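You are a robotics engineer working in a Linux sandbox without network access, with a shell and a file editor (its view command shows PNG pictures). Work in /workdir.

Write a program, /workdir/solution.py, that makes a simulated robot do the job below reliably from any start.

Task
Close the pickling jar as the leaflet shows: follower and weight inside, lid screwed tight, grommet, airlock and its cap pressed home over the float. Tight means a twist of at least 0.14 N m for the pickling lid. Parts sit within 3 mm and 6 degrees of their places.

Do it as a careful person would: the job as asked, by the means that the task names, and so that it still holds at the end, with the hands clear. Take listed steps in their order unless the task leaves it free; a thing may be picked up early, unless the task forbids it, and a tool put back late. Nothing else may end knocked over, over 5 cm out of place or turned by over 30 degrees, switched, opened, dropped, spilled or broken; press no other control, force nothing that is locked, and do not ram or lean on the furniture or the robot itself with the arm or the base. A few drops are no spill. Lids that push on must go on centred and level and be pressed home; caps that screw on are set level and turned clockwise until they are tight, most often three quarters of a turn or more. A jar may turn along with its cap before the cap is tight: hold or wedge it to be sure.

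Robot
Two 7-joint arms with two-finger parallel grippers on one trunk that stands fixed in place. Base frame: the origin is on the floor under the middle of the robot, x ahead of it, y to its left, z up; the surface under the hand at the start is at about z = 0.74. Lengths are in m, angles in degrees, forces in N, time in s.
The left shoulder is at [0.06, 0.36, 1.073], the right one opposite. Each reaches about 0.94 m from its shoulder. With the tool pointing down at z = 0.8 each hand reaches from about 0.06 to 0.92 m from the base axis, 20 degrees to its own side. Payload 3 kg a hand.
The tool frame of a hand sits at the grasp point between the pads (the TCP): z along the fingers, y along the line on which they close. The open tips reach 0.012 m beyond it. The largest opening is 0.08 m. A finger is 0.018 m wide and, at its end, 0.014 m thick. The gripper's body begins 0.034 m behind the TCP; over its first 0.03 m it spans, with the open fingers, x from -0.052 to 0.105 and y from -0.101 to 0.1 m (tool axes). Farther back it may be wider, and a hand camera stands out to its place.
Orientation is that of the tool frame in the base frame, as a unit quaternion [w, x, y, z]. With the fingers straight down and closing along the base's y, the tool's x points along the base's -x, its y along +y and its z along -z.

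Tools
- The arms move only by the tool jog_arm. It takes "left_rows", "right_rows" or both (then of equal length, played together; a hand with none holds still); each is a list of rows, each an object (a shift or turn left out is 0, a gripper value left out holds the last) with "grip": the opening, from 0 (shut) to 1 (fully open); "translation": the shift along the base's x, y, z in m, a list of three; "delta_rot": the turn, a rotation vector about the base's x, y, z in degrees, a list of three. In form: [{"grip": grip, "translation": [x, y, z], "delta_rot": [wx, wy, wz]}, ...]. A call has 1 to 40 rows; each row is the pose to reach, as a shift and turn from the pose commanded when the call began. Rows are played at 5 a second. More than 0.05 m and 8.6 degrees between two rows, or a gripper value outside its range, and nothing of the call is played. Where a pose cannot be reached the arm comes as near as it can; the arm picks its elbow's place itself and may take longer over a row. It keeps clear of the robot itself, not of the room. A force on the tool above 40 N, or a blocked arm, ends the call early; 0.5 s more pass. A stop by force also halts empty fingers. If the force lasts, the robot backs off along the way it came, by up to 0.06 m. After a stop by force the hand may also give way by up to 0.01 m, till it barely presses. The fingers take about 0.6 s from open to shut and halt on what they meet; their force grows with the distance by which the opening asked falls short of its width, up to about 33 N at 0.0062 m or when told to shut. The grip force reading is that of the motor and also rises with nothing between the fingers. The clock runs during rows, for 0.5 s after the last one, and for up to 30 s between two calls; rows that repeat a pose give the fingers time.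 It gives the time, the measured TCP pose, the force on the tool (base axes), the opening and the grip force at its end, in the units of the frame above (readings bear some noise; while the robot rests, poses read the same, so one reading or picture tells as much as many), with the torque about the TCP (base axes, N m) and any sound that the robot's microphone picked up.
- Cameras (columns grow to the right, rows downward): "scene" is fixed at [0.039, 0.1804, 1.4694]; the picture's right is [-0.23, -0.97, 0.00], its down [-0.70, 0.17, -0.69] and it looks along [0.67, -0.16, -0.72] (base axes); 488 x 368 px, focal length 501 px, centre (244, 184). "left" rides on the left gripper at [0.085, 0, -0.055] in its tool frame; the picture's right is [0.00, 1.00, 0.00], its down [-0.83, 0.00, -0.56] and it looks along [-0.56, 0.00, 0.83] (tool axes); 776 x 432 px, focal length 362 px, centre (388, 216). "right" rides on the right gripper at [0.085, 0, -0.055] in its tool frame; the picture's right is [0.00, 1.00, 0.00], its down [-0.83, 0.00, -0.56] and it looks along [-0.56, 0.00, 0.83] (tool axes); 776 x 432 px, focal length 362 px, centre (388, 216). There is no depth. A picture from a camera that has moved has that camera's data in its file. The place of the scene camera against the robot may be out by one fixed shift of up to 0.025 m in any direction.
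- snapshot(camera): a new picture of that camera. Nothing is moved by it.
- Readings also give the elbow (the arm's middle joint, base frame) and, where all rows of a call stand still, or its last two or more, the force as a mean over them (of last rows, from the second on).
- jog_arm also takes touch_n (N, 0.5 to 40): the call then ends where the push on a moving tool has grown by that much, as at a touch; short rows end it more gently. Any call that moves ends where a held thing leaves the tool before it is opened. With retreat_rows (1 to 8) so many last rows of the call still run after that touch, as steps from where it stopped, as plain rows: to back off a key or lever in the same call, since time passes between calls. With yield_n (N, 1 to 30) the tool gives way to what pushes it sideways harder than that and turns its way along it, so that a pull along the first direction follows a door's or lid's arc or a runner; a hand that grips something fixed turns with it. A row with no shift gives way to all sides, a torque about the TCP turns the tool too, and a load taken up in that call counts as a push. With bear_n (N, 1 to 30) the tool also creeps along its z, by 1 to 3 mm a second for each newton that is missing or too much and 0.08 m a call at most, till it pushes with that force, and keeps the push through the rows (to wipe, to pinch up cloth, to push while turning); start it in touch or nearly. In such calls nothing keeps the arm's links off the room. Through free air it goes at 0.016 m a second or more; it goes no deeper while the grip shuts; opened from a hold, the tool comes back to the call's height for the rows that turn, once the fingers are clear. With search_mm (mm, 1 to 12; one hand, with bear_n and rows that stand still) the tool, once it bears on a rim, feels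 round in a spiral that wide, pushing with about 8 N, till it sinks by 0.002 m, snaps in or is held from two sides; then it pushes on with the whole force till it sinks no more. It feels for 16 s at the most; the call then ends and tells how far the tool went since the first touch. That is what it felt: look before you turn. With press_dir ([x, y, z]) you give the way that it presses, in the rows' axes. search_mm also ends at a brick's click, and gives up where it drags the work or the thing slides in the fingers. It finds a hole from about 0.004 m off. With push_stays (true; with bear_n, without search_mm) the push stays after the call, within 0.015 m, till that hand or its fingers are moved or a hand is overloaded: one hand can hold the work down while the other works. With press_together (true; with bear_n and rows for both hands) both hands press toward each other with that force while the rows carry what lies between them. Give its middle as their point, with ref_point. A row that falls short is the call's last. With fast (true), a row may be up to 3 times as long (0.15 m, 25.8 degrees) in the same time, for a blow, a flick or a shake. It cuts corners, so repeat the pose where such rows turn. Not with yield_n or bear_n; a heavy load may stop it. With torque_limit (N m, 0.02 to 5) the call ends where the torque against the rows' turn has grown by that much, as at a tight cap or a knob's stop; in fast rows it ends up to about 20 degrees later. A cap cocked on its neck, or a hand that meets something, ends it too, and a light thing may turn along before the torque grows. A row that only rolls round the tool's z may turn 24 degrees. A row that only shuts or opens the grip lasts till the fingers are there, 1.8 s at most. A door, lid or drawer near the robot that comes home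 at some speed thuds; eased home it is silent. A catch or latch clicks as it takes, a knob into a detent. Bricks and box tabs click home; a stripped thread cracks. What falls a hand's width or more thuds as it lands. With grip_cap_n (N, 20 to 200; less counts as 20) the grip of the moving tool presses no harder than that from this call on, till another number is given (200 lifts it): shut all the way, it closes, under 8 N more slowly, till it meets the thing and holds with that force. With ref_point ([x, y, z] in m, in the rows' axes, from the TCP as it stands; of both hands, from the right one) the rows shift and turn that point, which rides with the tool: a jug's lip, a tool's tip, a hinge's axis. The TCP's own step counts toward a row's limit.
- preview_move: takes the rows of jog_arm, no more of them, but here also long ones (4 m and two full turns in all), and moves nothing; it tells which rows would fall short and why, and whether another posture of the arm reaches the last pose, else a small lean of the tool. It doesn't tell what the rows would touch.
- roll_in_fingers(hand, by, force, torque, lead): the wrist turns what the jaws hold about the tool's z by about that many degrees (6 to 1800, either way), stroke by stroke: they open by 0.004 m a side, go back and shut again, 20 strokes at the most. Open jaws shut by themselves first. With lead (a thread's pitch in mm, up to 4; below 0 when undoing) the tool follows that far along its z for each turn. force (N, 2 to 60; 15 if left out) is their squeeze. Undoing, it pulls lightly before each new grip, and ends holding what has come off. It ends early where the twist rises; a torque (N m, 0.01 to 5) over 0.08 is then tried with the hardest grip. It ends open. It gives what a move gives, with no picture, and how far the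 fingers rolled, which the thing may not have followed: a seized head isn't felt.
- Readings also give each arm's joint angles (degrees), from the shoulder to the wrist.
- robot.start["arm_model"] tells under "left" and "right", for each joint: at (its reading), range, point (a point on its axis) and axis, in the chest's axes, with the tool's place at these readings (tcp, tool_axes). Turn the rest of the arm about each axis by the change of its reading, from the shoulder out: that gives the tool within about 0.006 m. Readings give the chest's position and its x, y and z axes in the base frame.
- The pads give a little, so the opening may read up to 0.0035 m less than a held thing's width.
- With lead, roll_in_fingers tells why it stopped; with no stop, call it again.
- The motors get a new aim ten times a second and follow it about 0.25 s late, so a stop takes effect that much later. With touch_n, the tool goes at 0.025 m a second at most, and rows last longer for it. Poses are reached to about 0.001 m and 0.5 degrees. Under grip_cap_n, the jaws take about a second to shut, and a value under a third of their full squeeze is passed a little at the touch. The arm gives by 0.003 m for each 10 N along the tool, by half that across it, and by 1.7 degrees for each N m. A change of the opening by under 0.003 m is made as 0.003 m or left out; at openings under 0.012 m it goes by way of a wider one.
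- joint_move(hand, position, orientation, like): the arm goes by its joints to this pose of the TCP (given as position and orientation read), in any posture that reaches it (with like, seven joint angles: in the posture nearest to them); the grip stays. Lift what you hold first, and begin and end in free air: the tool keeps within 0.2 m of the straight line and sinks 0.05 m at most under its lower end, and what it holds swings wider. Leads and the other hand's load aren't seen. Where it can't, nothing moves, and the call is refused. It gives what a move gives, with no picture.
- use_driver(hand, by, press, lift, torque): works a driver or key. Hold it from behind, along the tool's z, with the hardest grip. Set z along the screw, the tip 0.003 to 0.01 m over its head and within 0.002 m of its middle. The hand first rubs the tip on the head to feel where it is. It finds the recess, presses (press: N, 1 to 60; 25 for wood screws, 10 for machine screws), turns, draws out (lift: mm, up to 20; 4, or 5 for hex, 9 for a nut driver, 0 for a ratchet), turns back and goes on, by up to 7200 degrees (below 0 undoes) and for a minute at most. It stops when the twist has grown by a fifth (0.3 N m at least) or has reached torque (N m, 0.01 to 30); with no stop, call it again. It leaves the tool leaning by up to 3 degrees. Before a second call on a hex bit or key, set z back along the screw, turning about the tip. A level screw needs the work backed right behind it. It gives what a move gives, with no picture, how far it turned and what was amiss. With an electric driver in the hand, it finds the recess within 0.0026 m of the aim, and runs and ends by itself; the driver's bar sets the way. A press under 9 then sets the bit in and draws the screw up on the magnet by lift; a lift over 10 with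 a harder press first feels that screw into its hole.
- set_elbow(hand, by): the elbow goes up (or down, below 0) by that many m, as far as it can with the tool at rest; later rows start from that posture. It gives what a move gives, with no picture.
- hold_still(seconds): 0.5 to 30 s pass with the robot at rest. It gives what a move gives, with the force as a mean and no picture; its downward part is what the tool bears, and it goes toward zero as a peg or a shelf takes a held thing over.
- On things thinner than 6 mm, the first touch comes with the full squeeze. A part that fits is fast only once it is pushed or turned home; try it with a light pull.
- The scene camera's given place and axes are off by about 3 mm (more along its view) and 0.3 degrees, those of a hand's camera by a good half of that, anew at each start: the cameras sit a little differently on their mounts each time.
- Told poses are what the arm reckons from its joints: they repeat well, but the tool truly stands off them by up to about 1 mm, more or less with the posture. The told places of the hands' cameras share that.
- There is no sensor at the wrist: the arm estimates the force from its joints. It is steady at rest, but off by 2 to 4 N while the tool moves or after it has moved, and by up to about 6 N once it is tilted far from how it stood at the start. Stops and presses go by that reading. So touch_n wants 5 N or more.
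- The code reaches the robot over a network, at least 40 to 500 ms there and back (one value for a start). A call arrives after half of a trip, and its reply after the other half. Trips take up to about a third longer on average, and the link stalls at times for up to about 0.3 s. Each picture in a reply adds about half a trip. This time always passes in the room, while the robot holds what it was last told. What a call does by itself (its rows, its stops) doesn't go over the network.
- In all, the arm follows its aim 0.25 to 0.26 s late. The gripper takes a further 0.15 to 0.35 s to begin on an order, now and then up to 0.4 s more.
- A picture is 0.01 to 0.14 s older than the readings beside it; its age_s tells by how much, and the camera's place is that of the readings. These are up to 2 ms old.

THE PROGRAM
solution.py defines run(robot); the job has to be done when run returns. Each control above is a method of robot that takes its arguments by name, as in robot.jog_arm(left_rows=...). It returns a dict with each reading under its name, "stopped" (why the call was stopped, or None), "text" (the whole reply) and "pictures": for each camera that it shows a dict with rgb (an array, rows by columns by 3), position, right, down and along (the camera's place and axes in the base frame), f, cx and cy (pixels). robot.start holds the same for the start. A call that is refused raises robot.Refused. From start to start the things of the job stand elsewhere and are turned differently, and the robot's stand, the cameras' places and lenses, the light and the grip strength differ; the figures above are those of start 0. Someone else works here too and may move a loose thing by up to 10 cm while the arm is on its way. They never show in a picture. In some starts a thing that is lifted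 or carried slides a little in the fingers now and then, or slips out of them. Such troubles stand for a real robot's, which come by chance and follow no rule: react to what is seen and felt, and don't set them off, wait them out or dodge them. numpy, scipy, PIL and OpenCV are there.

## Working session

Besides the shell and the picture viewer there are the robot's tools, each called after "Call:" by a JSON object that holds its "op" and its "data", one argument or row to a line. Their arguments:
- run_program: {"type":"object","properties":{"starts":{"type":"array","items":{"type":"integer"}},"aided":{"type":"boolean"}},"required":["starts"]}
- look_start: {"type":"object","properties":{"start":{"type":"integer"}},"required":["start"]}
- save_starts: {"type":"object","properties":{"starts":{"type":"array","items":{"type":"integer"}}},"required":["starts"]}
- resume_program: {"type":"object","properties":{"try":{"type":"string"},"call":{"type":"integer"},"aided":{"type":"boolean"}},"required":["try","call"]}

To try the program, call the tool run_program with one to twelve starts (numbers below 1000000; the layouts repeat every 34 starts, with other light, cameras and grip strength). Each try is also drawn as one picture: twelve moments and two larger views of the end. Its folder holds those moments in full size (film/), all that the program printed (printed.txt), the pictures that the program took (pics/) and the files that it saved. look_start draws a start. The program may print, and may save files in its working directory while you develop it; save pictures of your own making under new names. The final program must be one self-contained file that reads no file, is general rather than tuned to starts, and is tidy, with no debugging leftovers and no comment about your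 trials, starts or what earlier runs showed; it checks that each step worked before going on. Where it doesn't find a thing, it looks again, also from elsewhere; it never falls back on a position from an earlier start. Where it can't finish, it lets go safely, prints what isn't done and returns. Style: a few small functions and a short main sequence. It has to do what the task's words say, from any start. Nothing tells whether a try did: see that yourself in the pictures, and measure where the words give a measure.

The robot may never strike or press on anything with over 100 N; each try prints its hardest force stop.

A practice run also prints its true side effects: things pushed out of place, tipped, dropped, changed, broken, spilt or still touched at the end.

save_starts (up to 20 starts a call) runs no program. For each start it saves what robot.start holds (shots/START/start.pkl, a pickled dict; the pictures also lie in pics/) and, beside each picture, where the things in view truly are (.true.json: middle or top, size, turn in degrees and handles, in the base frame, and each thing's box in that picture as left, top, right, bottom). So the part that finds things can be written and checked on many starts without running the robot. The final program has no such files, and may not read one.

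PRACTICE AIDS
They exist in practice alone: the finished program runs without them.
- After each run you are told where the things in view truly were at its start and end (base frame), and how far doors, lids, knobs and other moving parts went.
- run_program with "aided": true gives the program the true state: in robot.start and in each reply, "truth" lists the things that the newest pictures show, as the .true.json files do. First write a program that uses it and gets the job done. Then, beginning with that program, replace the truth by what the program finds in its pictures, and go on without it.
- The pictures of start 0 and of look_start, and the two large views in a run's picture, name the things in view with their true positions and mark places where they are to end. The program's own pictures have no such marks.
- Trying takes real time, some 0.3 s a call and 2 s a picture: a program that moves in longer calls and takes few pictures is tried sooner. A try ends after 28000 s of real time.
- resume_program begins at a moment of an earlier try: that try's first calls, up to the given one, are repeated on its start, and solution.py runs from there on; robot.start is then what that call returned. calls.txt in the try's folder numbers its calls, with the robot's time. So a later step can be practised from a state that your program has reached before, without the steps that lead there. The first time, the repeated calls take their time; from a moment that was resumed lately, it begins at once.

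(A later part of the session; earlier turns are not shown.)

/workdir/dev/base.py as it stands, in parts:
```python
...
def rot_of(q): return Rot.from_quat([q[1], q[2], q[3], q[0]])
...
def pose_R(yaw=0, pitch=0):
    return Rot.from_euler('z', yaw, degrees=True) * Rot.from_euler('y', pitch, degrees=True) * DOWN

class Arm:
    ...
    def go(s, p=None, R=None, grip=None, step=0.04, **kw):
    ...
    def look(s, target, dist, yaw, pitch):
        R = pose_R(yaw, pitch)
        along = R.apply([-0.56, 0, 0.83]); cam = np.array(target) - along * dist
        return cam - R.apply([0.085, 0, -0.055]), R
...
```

View /workdir/v/a.png

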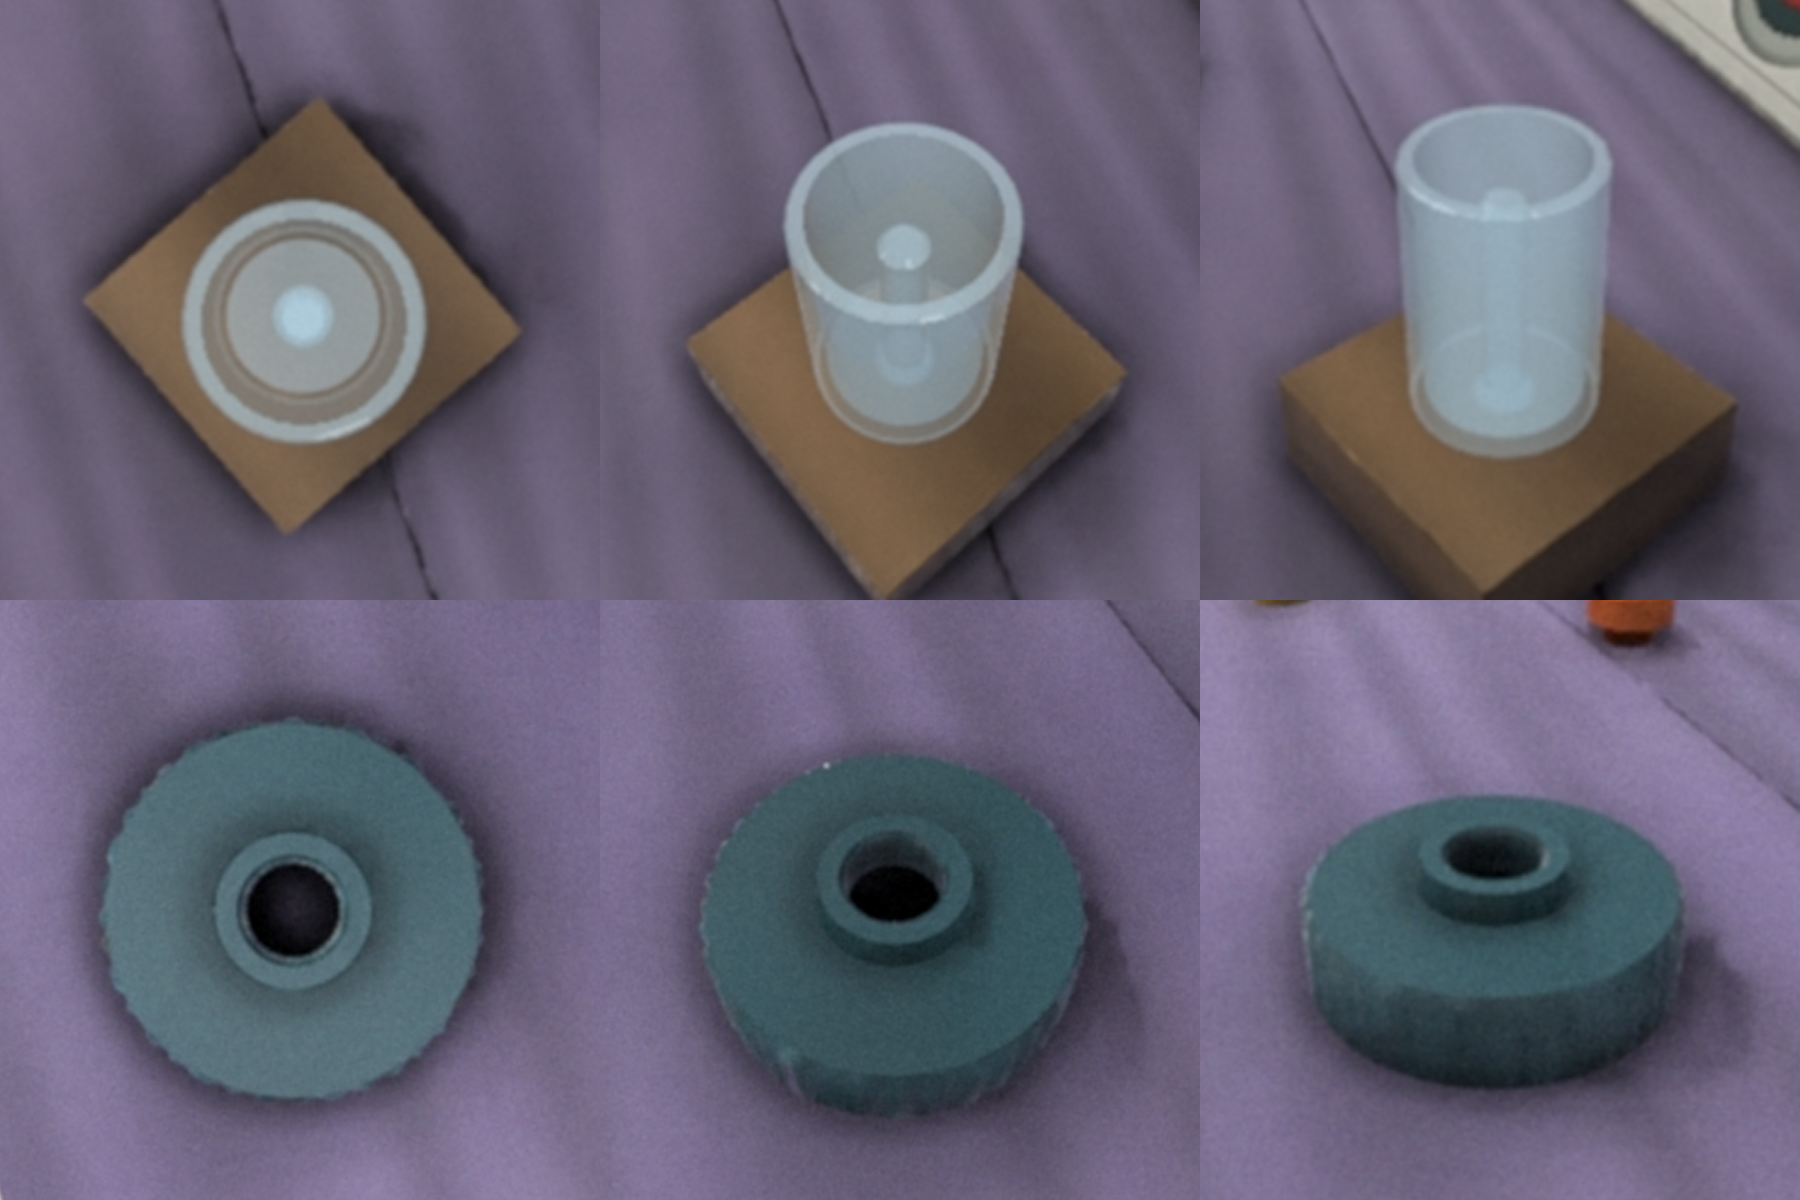

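View /workdir/v/b.png

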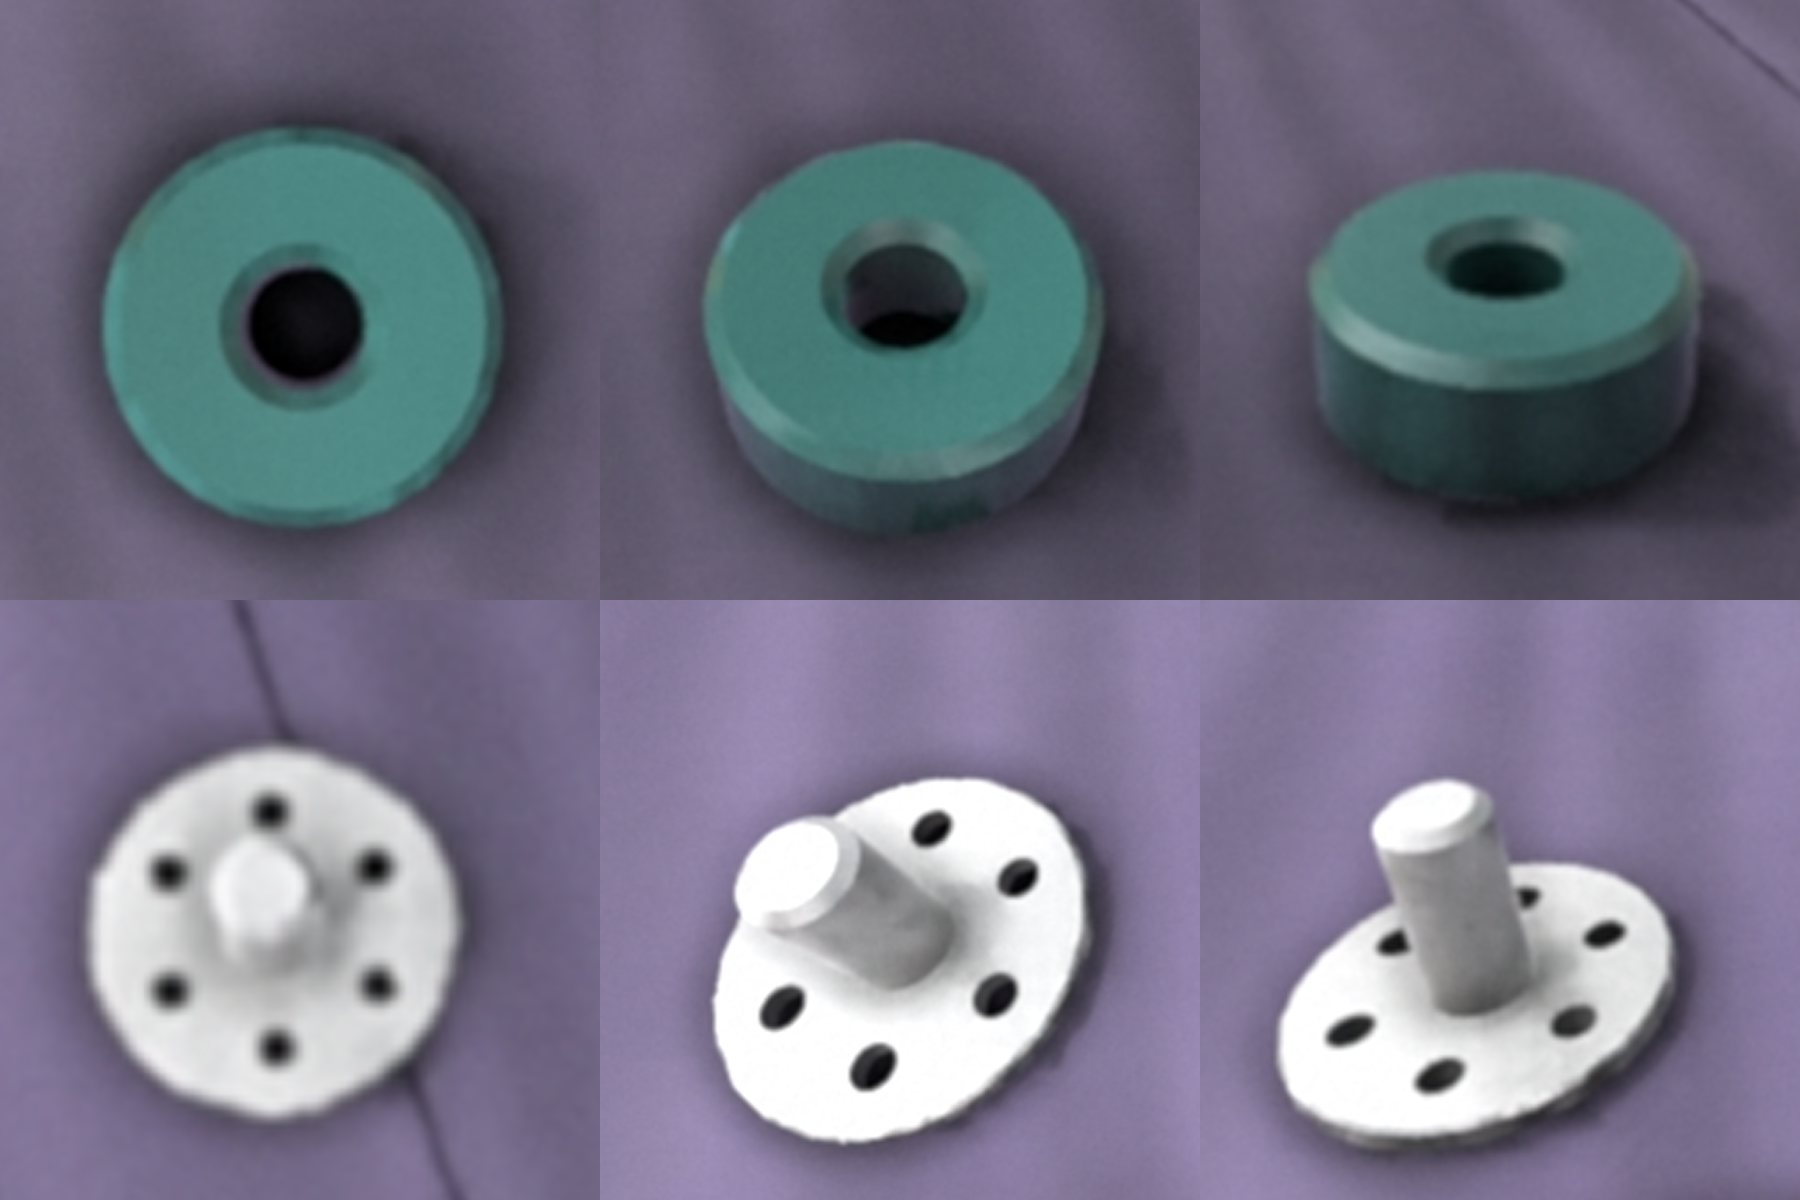

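View /workdir/v/c.png

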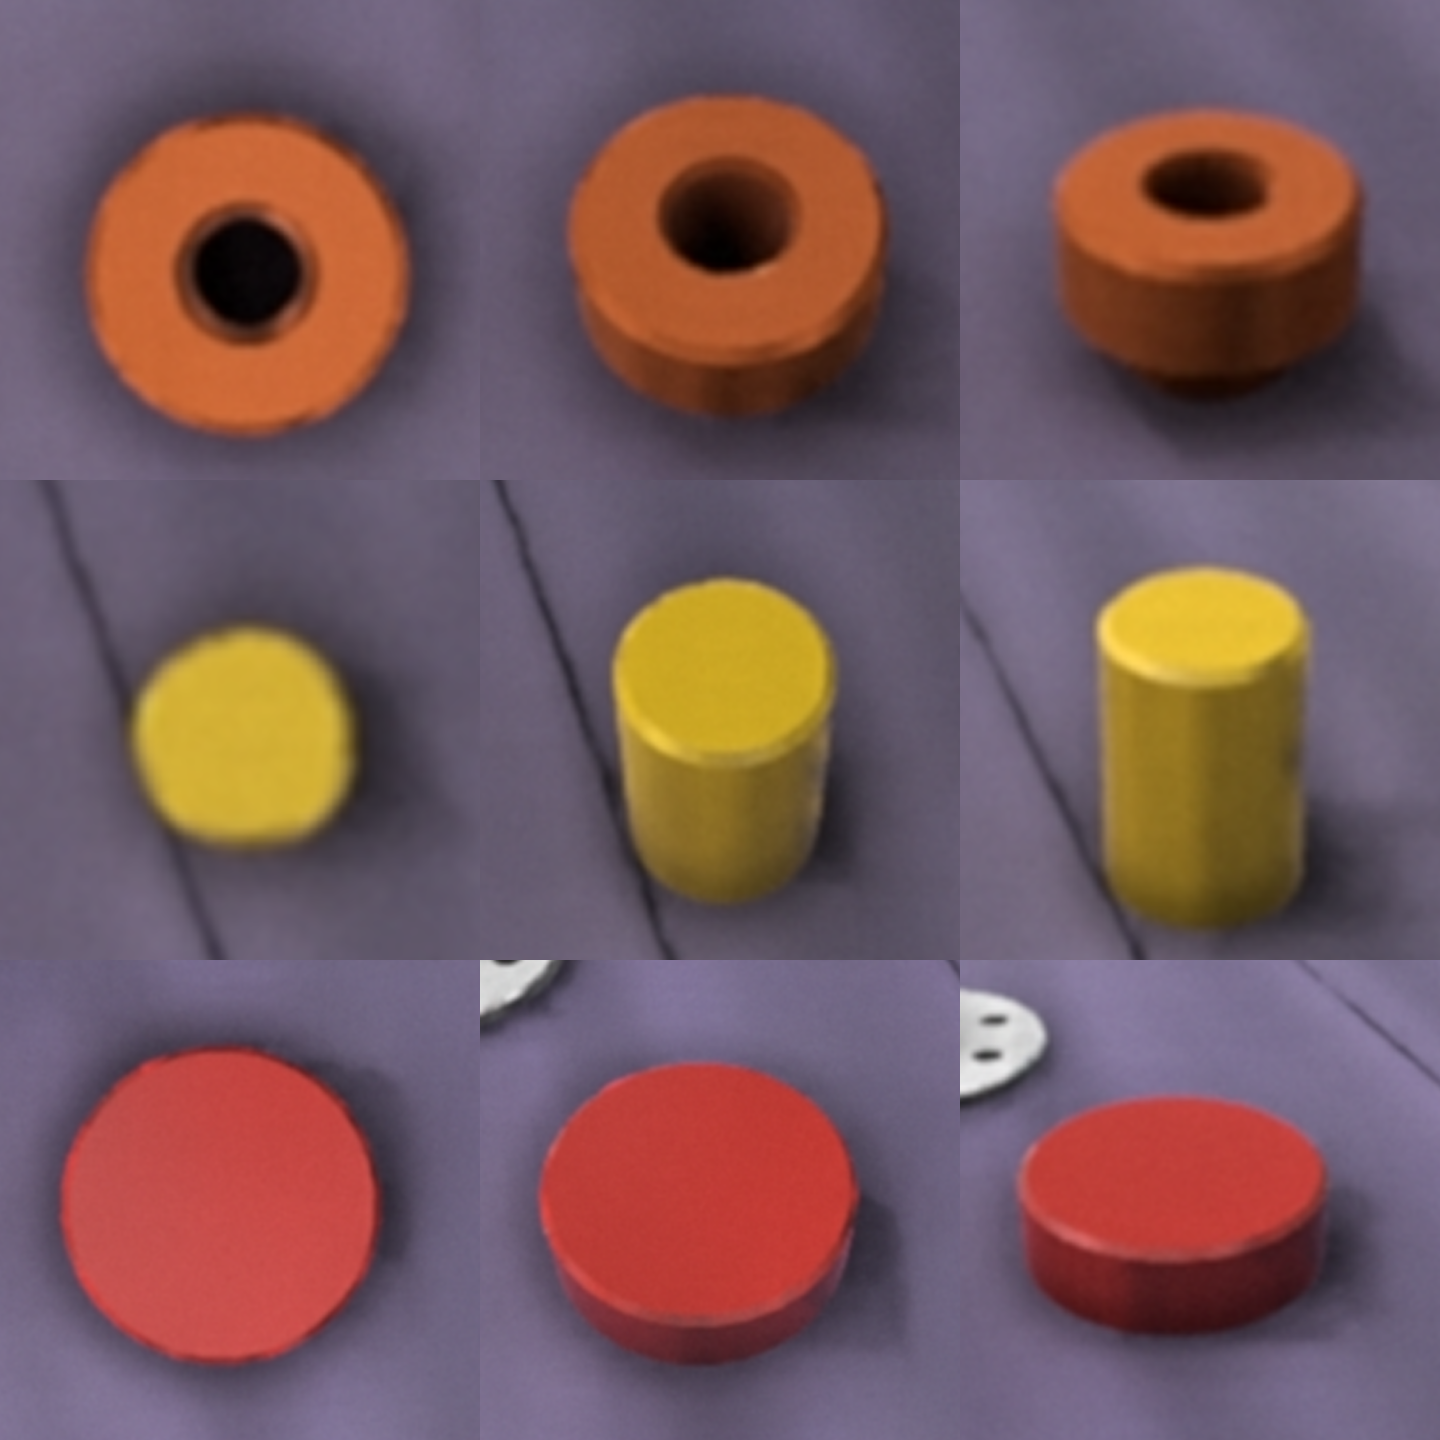

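```bash
cd /workdir; cat > dev/e3.py <<'E'
def run(robot):
    L = Arm(robot, 'left'); Rr = Arm(robot, 'right')
    L.go([0.5, 0.3, 1.2])
    Rr.go([0.5, -0.1, 1.12])
    log = []
    def shot():
        o = robot.snapshot(camera='left')
        log.append((o['pictures']['left'], Rr.last['right_position'], Rr.last['right_orientation'], Rr.last['right_width']))
    p, R = L.look([0.5, -0.1, 1.16], 0.32, -90, -56)
    L.go(p, R); shot()
    Rr.go(R=pose_R(-90)); shot()
    p, R = L.look([0.5, -0.1, 1.135], 0.17, -90, -56)
    L.go(p, R); shot()
    Rr.go(grip=0.14); Rr.go(); shot()
    p, R = L.look([0.5, -0.1, 1.16], 0.32, -90, -56)
    L.go(p, R)
    Rr.go(R=pose_R(90), grip=1); shot()
    pickle.dump(log, open('hand.pkl', 'wb'))
E
cat dev/base.py dev/e3.py > solution.py
```

```text
(no output)
```

Call:
{"op": "run_program", "data": {
  "starts": [31]
}}

```text
start 31: the program ran to its end; ended at 27 s after 14 calls; force stops 0; side effects: none; picture: runs/007_start31/film.png
truly, at the start (base frame, m): pickling jar middle [0.468, -0.047, 0.81], turned -26.0 degrees; pickle follower middle [0.843, -0.197, 0.755], turned 7.0 degrees; pickling weight middle [0.531, -0.157, 0.749], turned 35.0 degrees; airlock float middle [0.625, -0.126, 0.755], turned 128.0 degrees; pickling lid middle [0.778, -0.043, 0.751], turned -29.0 degrees; rubber grommet middle [0.695, -0.178, 0.749], turned 6.0 degrees; airlock middle [0.623, -0.055, 0.777], turned 161.0 degrees; airlock cap middle [0.411, -0.196, 0.746], turned -111.0 degrees; pickling jar leaflet middle [0.641, -0.412, 0.873], turned -174.0 degrees; drying block middle [0.623, -0.055, 0.75], turned 161.0 degrees
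truly, at the end (base frame, m): pickling jar middle [0.468, -0.047, 0.81], turned -26.0 degrees; pickle follower middle [0.843, -0.197, 0.755], turned 7.0 degrees; pickling weight middle [0.531, -0.157, 0.749], turned 35.0 degrees; airlock float middle [0.625, -0.126, 0.755], turned 128.0 degrees; pickling lid middle [0.778, -0.043, 0.751], turned -29.0 degrees; rubber grommet middle [0.695, -0.178, 0.749], turned 6.0 degrees; airlock middle [0.623, -0.055, 0.777], turned 161.0 degrees; airlock cap middle [0.411, -0.196, 0.746], turned -111.0 degrees; drying block middle [0.623, -0.055, 0.75], turned 161.0 degrees; pickling jar leaflet middle [0.641, -0.412, 0.873], turned -174.0 degrees
left go [0.5 0.3 1.2] -> [0.5004, 0.3003, 1.1996] [1.9, 0.2, 0.4] 0.0799 None clock 1.9 []
right go [ 0.5  -0.1   1.12] -> [0.4997, -0.099, 1.1207] [0.9, 1.5, -0.9] 0.0799 None clock 4.2 []
left go [0.5    0.1273 1.1997] -> [0.4999, 0.1272, 1.2003] [1.1, 4.2, -0.4] 0.0799 None clock 7.7 []
right go [ 0.5  -0.1   1.12] -> [0.5001, -0.0997, 1.12] [0.2, 1.2, -1.0] 0.0799 None clock 11.9 []
left go [ 0.5    -0.0229  1.1747] -> [0.4998, -0.0229, 1.1753] [0.2, 0.7, -0.4] 0.0799 None clock 14.3 []
right go [ 0.5  -0.1   1.12] -> [0.5001, -0.0997, 1.1199] [1.1, -0.4, -0.9] 0.0111 None clock 16.7 []
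right go [ 0.5  -0.1   1.12] -> [0.5001, -0.0997, 1.1199] [1.1, -0.4, -0.5] 0.0111 None clock 17.9 []
left go [0.5    0.1273 1.1997] -> [0.5, 0.1272, 1.1995] [2.0, 4.0, -0.7] 0.0799 None clock 20.4 []
right go [ 0.5  -0.1   1.12] -> [0.5001, -0.0996, 1.1205] [-0.3, 0.0, -2.3] 0.0799 None clock 25.9 []
```

```bash
cd /workdir; cat > dev/hand.py <<'E'
import pickle, numpy as np, cv2
from scipy.spatial.transform import Rotation as Rot
def proj(p,X):
    d=np.asarray(X)-p['position']; z=d@p['along']
    return np.stack([p['cx']+p['f']*(d@p['right'])/z,p['cy']+p['f']*(d@p['down'])/z],-1)
log=pickle.load(open('runs/007_start31/hand.pkl','rb'))
out=[]
for i,(p,pos,q,w) in enumerate(log):
    R=Rot.from_quat([*q[1:],q[0]])
    # rectify onto the plane through the TCP facing the camera
    ax=R.apply([1,0,0]) if i==0 else R.apply([0,1,0])
    half,res=(0.15,0.0004) if i in(0,1,4) else (0.075,0.0002)
    a=np.arange(-half,half,res); z=np.arange(-half*1.3,half*0.3,res)
    A,Z=np.meshgrid(a,z)
    X=np.array(pos)+A[...,None]*ax+Z[...,None]*R.apply([0,0,1])
    uv=proj(p,X).astype(np.float32)-0.5
    im=cv2.remap(p['rgb'][:,:,::-1],uv[...,0],uv[...,1],cv2.INTER_CUBIC).copy()
    st=0.02 if half>0.1 else 0.01
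    for t in np.arange(-0.2,0.2,st):
        x=int(round((t+half)/res)); y=int(round((t+half*1.3)/res))
        o=im.copy(); cv2.line(o,(x,0),(x,999),(0,255,255),1); cv2.line(o,(0,y),(999,y),(0,255,255),1); im=cv2.addWeighted(im,.7,o,.3,0)
        cv2.putText(im,'%d'%round(t*1000),(x,12),0,0.35,(0,0,255)); cv2.putText(im,'%d'%round(t*1000),(0,y),0,0.35,(0,0,255))
    out.append(im[:600,:750])
cv2.imwrite('v/a.png',np.vstack([np.hstack([out[0],out[1]]),np.hstack([out[2],out[3]])]))
E
python3 dev/hand.py
```

```text
(no output)
```

View /workdir/v/a.png

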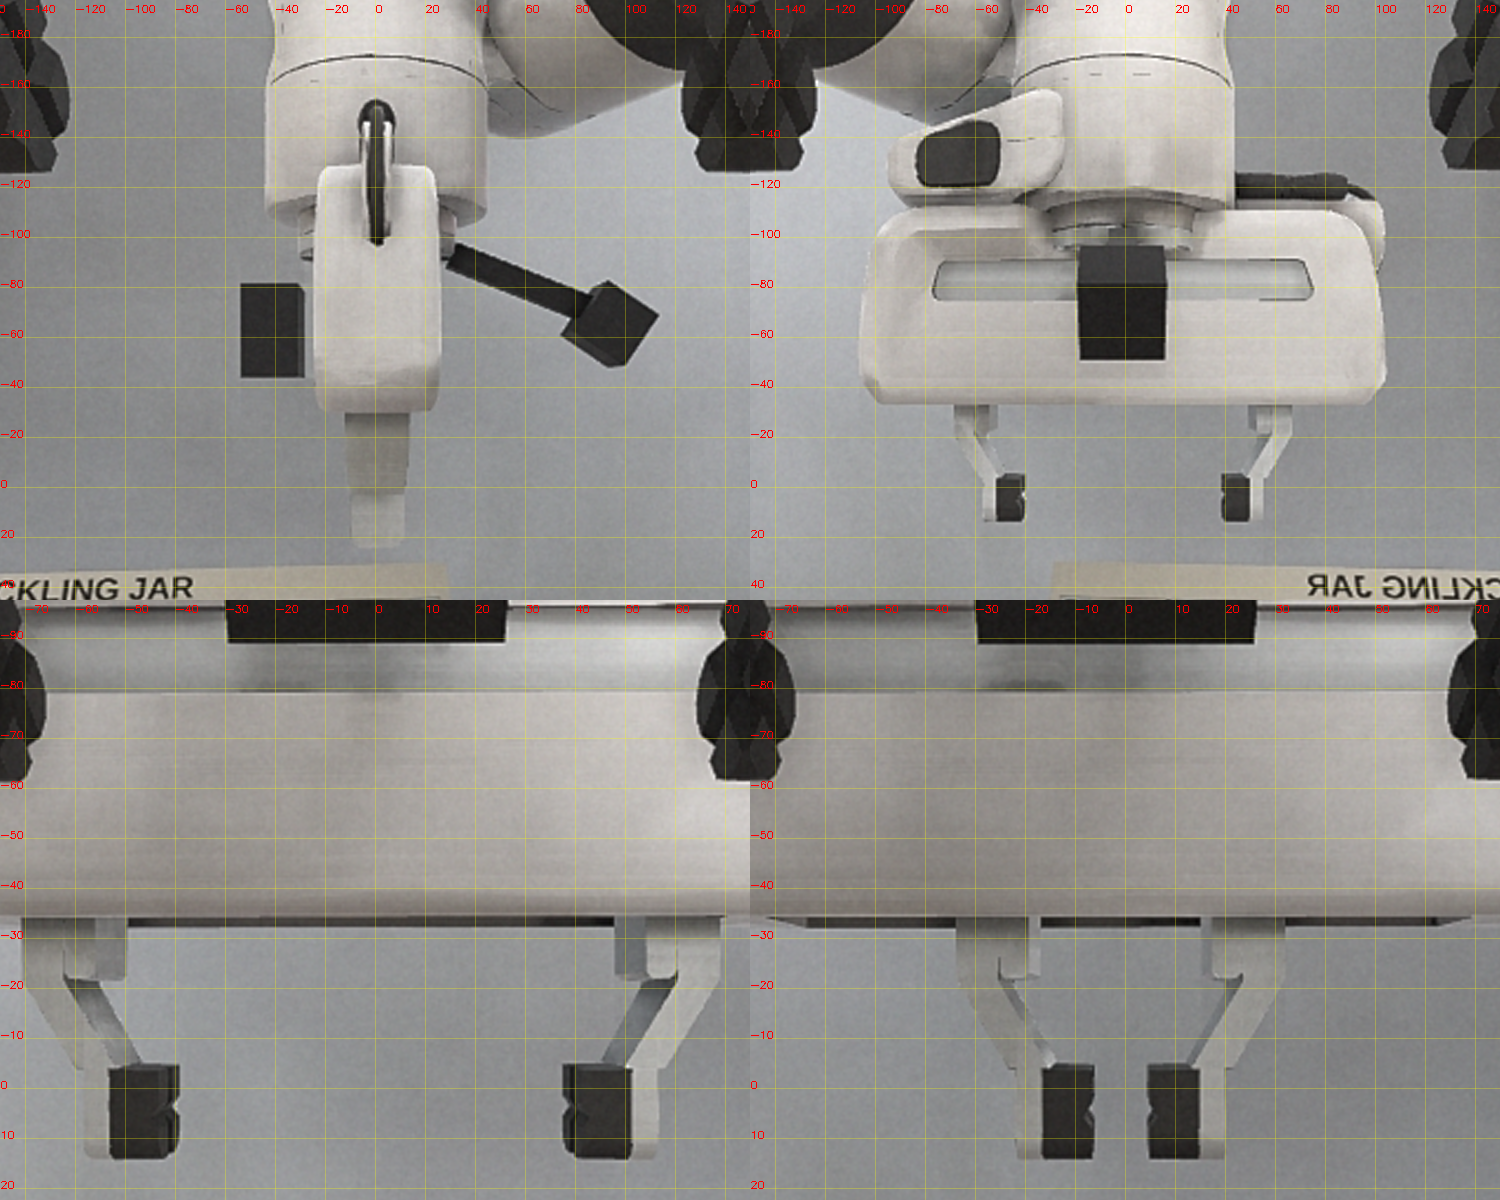

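```bash
cd /workdir; cat > dev/e4.py <<'E'
def run(robot):
    L = Arm(robot, 'left'); Rr = Arm(robot, 'right')
    o = robot.preview_move(left_rows=[dict(translation=[0.6, 0, 0])]); print(o)
    Rr.go([0.30, -0.33, 1.3])
    def info(a):
        o = a.last; s = a.side
        p = np.array(o[s + '_position']); sh = np.array([0.06, 0.36 if s == 'left' else -0.36, 1.073])
        z = rot_of(o[s + '_orientation']).apply([0, 0, 1]); c = p - 0.207 * z
        u = sh - c; u -= z * (u @ z); u /= np.linalg.norm(u)
        print('    horiz %.4f wrist %.4f' % (np.linalg.norm((p - sh)[:2]), np.linalg.norm(c + 0.088 * u - sh)), o[s + '_joint angles'], o[s + '_elbow'], np.round(z, 3), [v for k, v in o.items() if 'allow' in k])
    L.go([0.6, 0.15, 0.98]); info(L)
    for d in [(0.002, 0, 0), (0.001, 0, 0), (0.0005, 0, 0), (-0.0005, 0, 0), (0, 0.0005, 0), (0, -0.001, 0), (0, 0, 0.001), (0, 0, 0)]:
        L.go(L.p + d)
    for x in [0.75, 0.79, 0.81, 0.82, 0.83, 0.85]:
        L.go([x, 0.15, 0.95]); info(L)
    print(L.last['text'])
    L.go([0.75, 0.15, 0.95], pose_R(0, -30)); info(L)
    for x in [0.86, 0.89, 0.91, 0.92, 0.93, 0.95]:
        L.go([x, 0.15, 0.95]); info(L)
    L.go([0.6, 0.15, 0.98], pose_R(0, 0)); info(L)
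    for y in [60, 90, 110, 130, 0, -90, -180, -215, -235, -120, 0]:
        L.go(R=pose_R(y)); info(L)
    L.go([0.35, 0.4, 1.25])
    Rr.go([0.6, -0.05, 1.05]); info(Rr)
    for y in [90, 180, 220, 240, 120, 0, -70, -90, -110, 0]:
        Rr.go(R=pose_R(y)); info(Rr)
E
cat dev/base.py dev/e4.py > solution.py
```

```text
(no output)
```

Call:
{"op": "run_program", "data": {
  "starts": [31],
  "aided": true
}}

```text
start 31: the program ran to its end; ended at 104 s after 48 calls; force stops 0; side effects: none; picture: runs/008_start31/film.png
truly, at the start (base frame, m): pickling jar middle [0.468, -0.047, 0.81], turned -26.0 degrees; pickle follower middle [0.843, -0.197, 0.755], turned 7.0 degrees; pickling weight middle [0.531, -0.157, 0.749], turned 35.0 degrees; airlock float middle [0.625, -0.126, 0.755], turned 128.0 degrees; pickling lid middle [0.778, -0.043, 0.751], turned -29.0 degrees; rubber grommet middle [0.695, -0.178, 0.749], turned 6.0 degrees; airlock middle [0.623, -0.055, 0.777], turned 161.0 degrees; airlock cap middle [0.411, -0.196, 0.746], turned -111.0 degrees; pickling jar leaflet middle [0.641, -0.412, 0.873], turned -174.0 degrees; drying block middle [0.623, -0.055, 0.75], turned 161.0 degrees
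truly, at the end (base frame, m): pickling jar middle [0.468, -0.047, 0.81], turned -26.0 degrees; pickle follower middle [0.843, -0.197, 0.755], turned 7.0 degrees; pickling weight middle [0.531, -0.157, 0.749], turned 35.0 degrees; airlock float middle [0.625, -0.126, 0.755], turned 128.0 degrees; pickling lid middle [0.778, -0.043, 0.751], turned -29.0 degrees; rubber grommet middle [0.695, -0.178, 0.749], turned 6.0 degrees; airlock middle [0.623, -0.055, 0.777], turned 161.0 degrees; airlock cap middle [0.411, -0.196, 0.746], turned -111.0 degrees; drying block middle [0.623, -0.055, 0.75], turned 161.0 degrees; pickling jar leaflet middle [0.641, -0.412, 0.873], turned -174.0 degrees
2, 103.2, -6.3, 63.1, 34.0] [0.208, -0.3029, 1.3588] [-0.002 -0.002 -1.   ] [[90.0, -270.0]]
right go [ 0.6  -0.05  1.05] -> [0.6001, -0.0498, 1.05] [1.9, 0.2, -0.7] 0.0799 None clock 78.5 []
    horiz 0.6228 wrist 0.5659 [1.7, 16.0, 31.0, 103.3, -9.2, 63.3, -54.2] [0.2139, -0.313, 1.3568] [ 0.    -0.003 -1.   ] [[180.0, -180.0]]
right go [ 0.6  -0.05  1.05] -> [0.5998, -0.0503, 1.0497] [1.3, -0.5, -1.2] 0.0799 None clock 81.9 []
    horiz 0.6223 wrist 0.5654 [-7.6, 17.9, 41.5, 103.3, -13.0, 63.8, -141.6] [0.2221, -0.3261, 1.355] [-0.002  0.    -1.   ] [[270.0, -90.0]]
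right go [ 0.6  -0.05  1.05] -> [0.5999, -0.0497, 1.0505] [0.4, 0.9, -0.7] 0.0799 None clock 84.1 []
    horiz 0.6227 wrist 0.5652 [-13.8, 20.0, 49.0, 103.0, -16.7, 64.4, -179.3] [0.2288, -0.337, 1.351] [ 0.002  0.001 -1.   ] [[310.0, -50.0]]
right go [ 0.6  -0.05  1.05] -> [0.5999, -0.0503, 1.0501] [-0.6, -0.5, -1.2] 0.0799 None clock 85.7 []
    horiz 0.6224 wrist 0.5648 [-16.4, 20.9, 52.0, 103.2, -18.2, 64.6, -198.2] [0.232, -0.343, 1.3501] [ 0.002  0.001 -1.   ] [[330.0, -30.0]]
right go [ 0.6  -0.05  1.05] -> [0.6002, -0.0502, 1.0497] [0.2, 0.4, -0.2] 0.0799 None clock 89.6 []
    horiz 0.6227 wrist 0.5656 [-1.5, 16.5, 34.6, 103.3, -10.3, 63.4, -83.2] [0.2158, -0.317, 1.3572] [-0.002  0.001 -1.   ] [[210.0, -150.0]]
right go [ 0.6  -0.05  1.05] -> [0.5999, -0.0498, 1.05] [0.0, 0.0, -0.9] 0.0799 None clock 93.6 []
    horiz 0.6227 wrist 0.5656 [11.1, 14.7, 20.5, 103.4, -5.6, 63.0, 33.9] [0.2071, -0.3021, 1.359] [-0.002  0.002 -1.   ] [[90.0, -270.0]]
right go [ 0.6  -0.05  1.05] -> [0.6002, -0.0502, 1.0506] [1.0, 1.4, -2.2] 0.0799 None clock 96.5 []
    horiz 0.6227 wrist 0.5653 [17.8, 14.1, 13.2, 103.5, -3.5, 62.7, 102.2] [0.202, -0.2951, 1.3599] [ 0.001  0.002 -1.   ] [[20.0, -340.0]]
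right go [ 0.6  -0.05  1.05] -> [0.5996, -0.0498, 1.05] [0.1, 0.0, -1.0] 0.0799 None clock 98.4 []
    horiz 0.6224 wrist 0.5649 [35.4, 13.8, -6.0, 103.6, 1.8, 62.5, 118.6] [0.1909, -0.2771, 1.36] [-0.     0.003 -1.   ] [[0.0, -330.0]]
right go [ 0.6  -0.05  1.05] -> [0.6003, -0.0498, 1.0504] [1.1, -0.1, -3.1] 0.0799 None clock 100.2 []
    horiz 0.6230 wrist 0.5650 [89.8, 33.1, -71.6, 101.9, 33.5, 69.8, 118.9] [0.139, -0.166, 1.3239] [ 0.003  0.002 -1.   ] [[10.0, -340.0]]
right go [ 0.6  -0.05  1.05] -> [0.6002, -0.0498, 1.0499] [1.2, -0.2, -1.0] 0.0799 None clock 104.1 []
    horiz 0.6229 wrist 0.5657 [76.4, 21.4, -52.5, 102.9, 18.6, 64.9, 17.7] [0.1619, -0.218, 1.3491] [ 0.  0. -1.] [[120.0, -230.0]]
```

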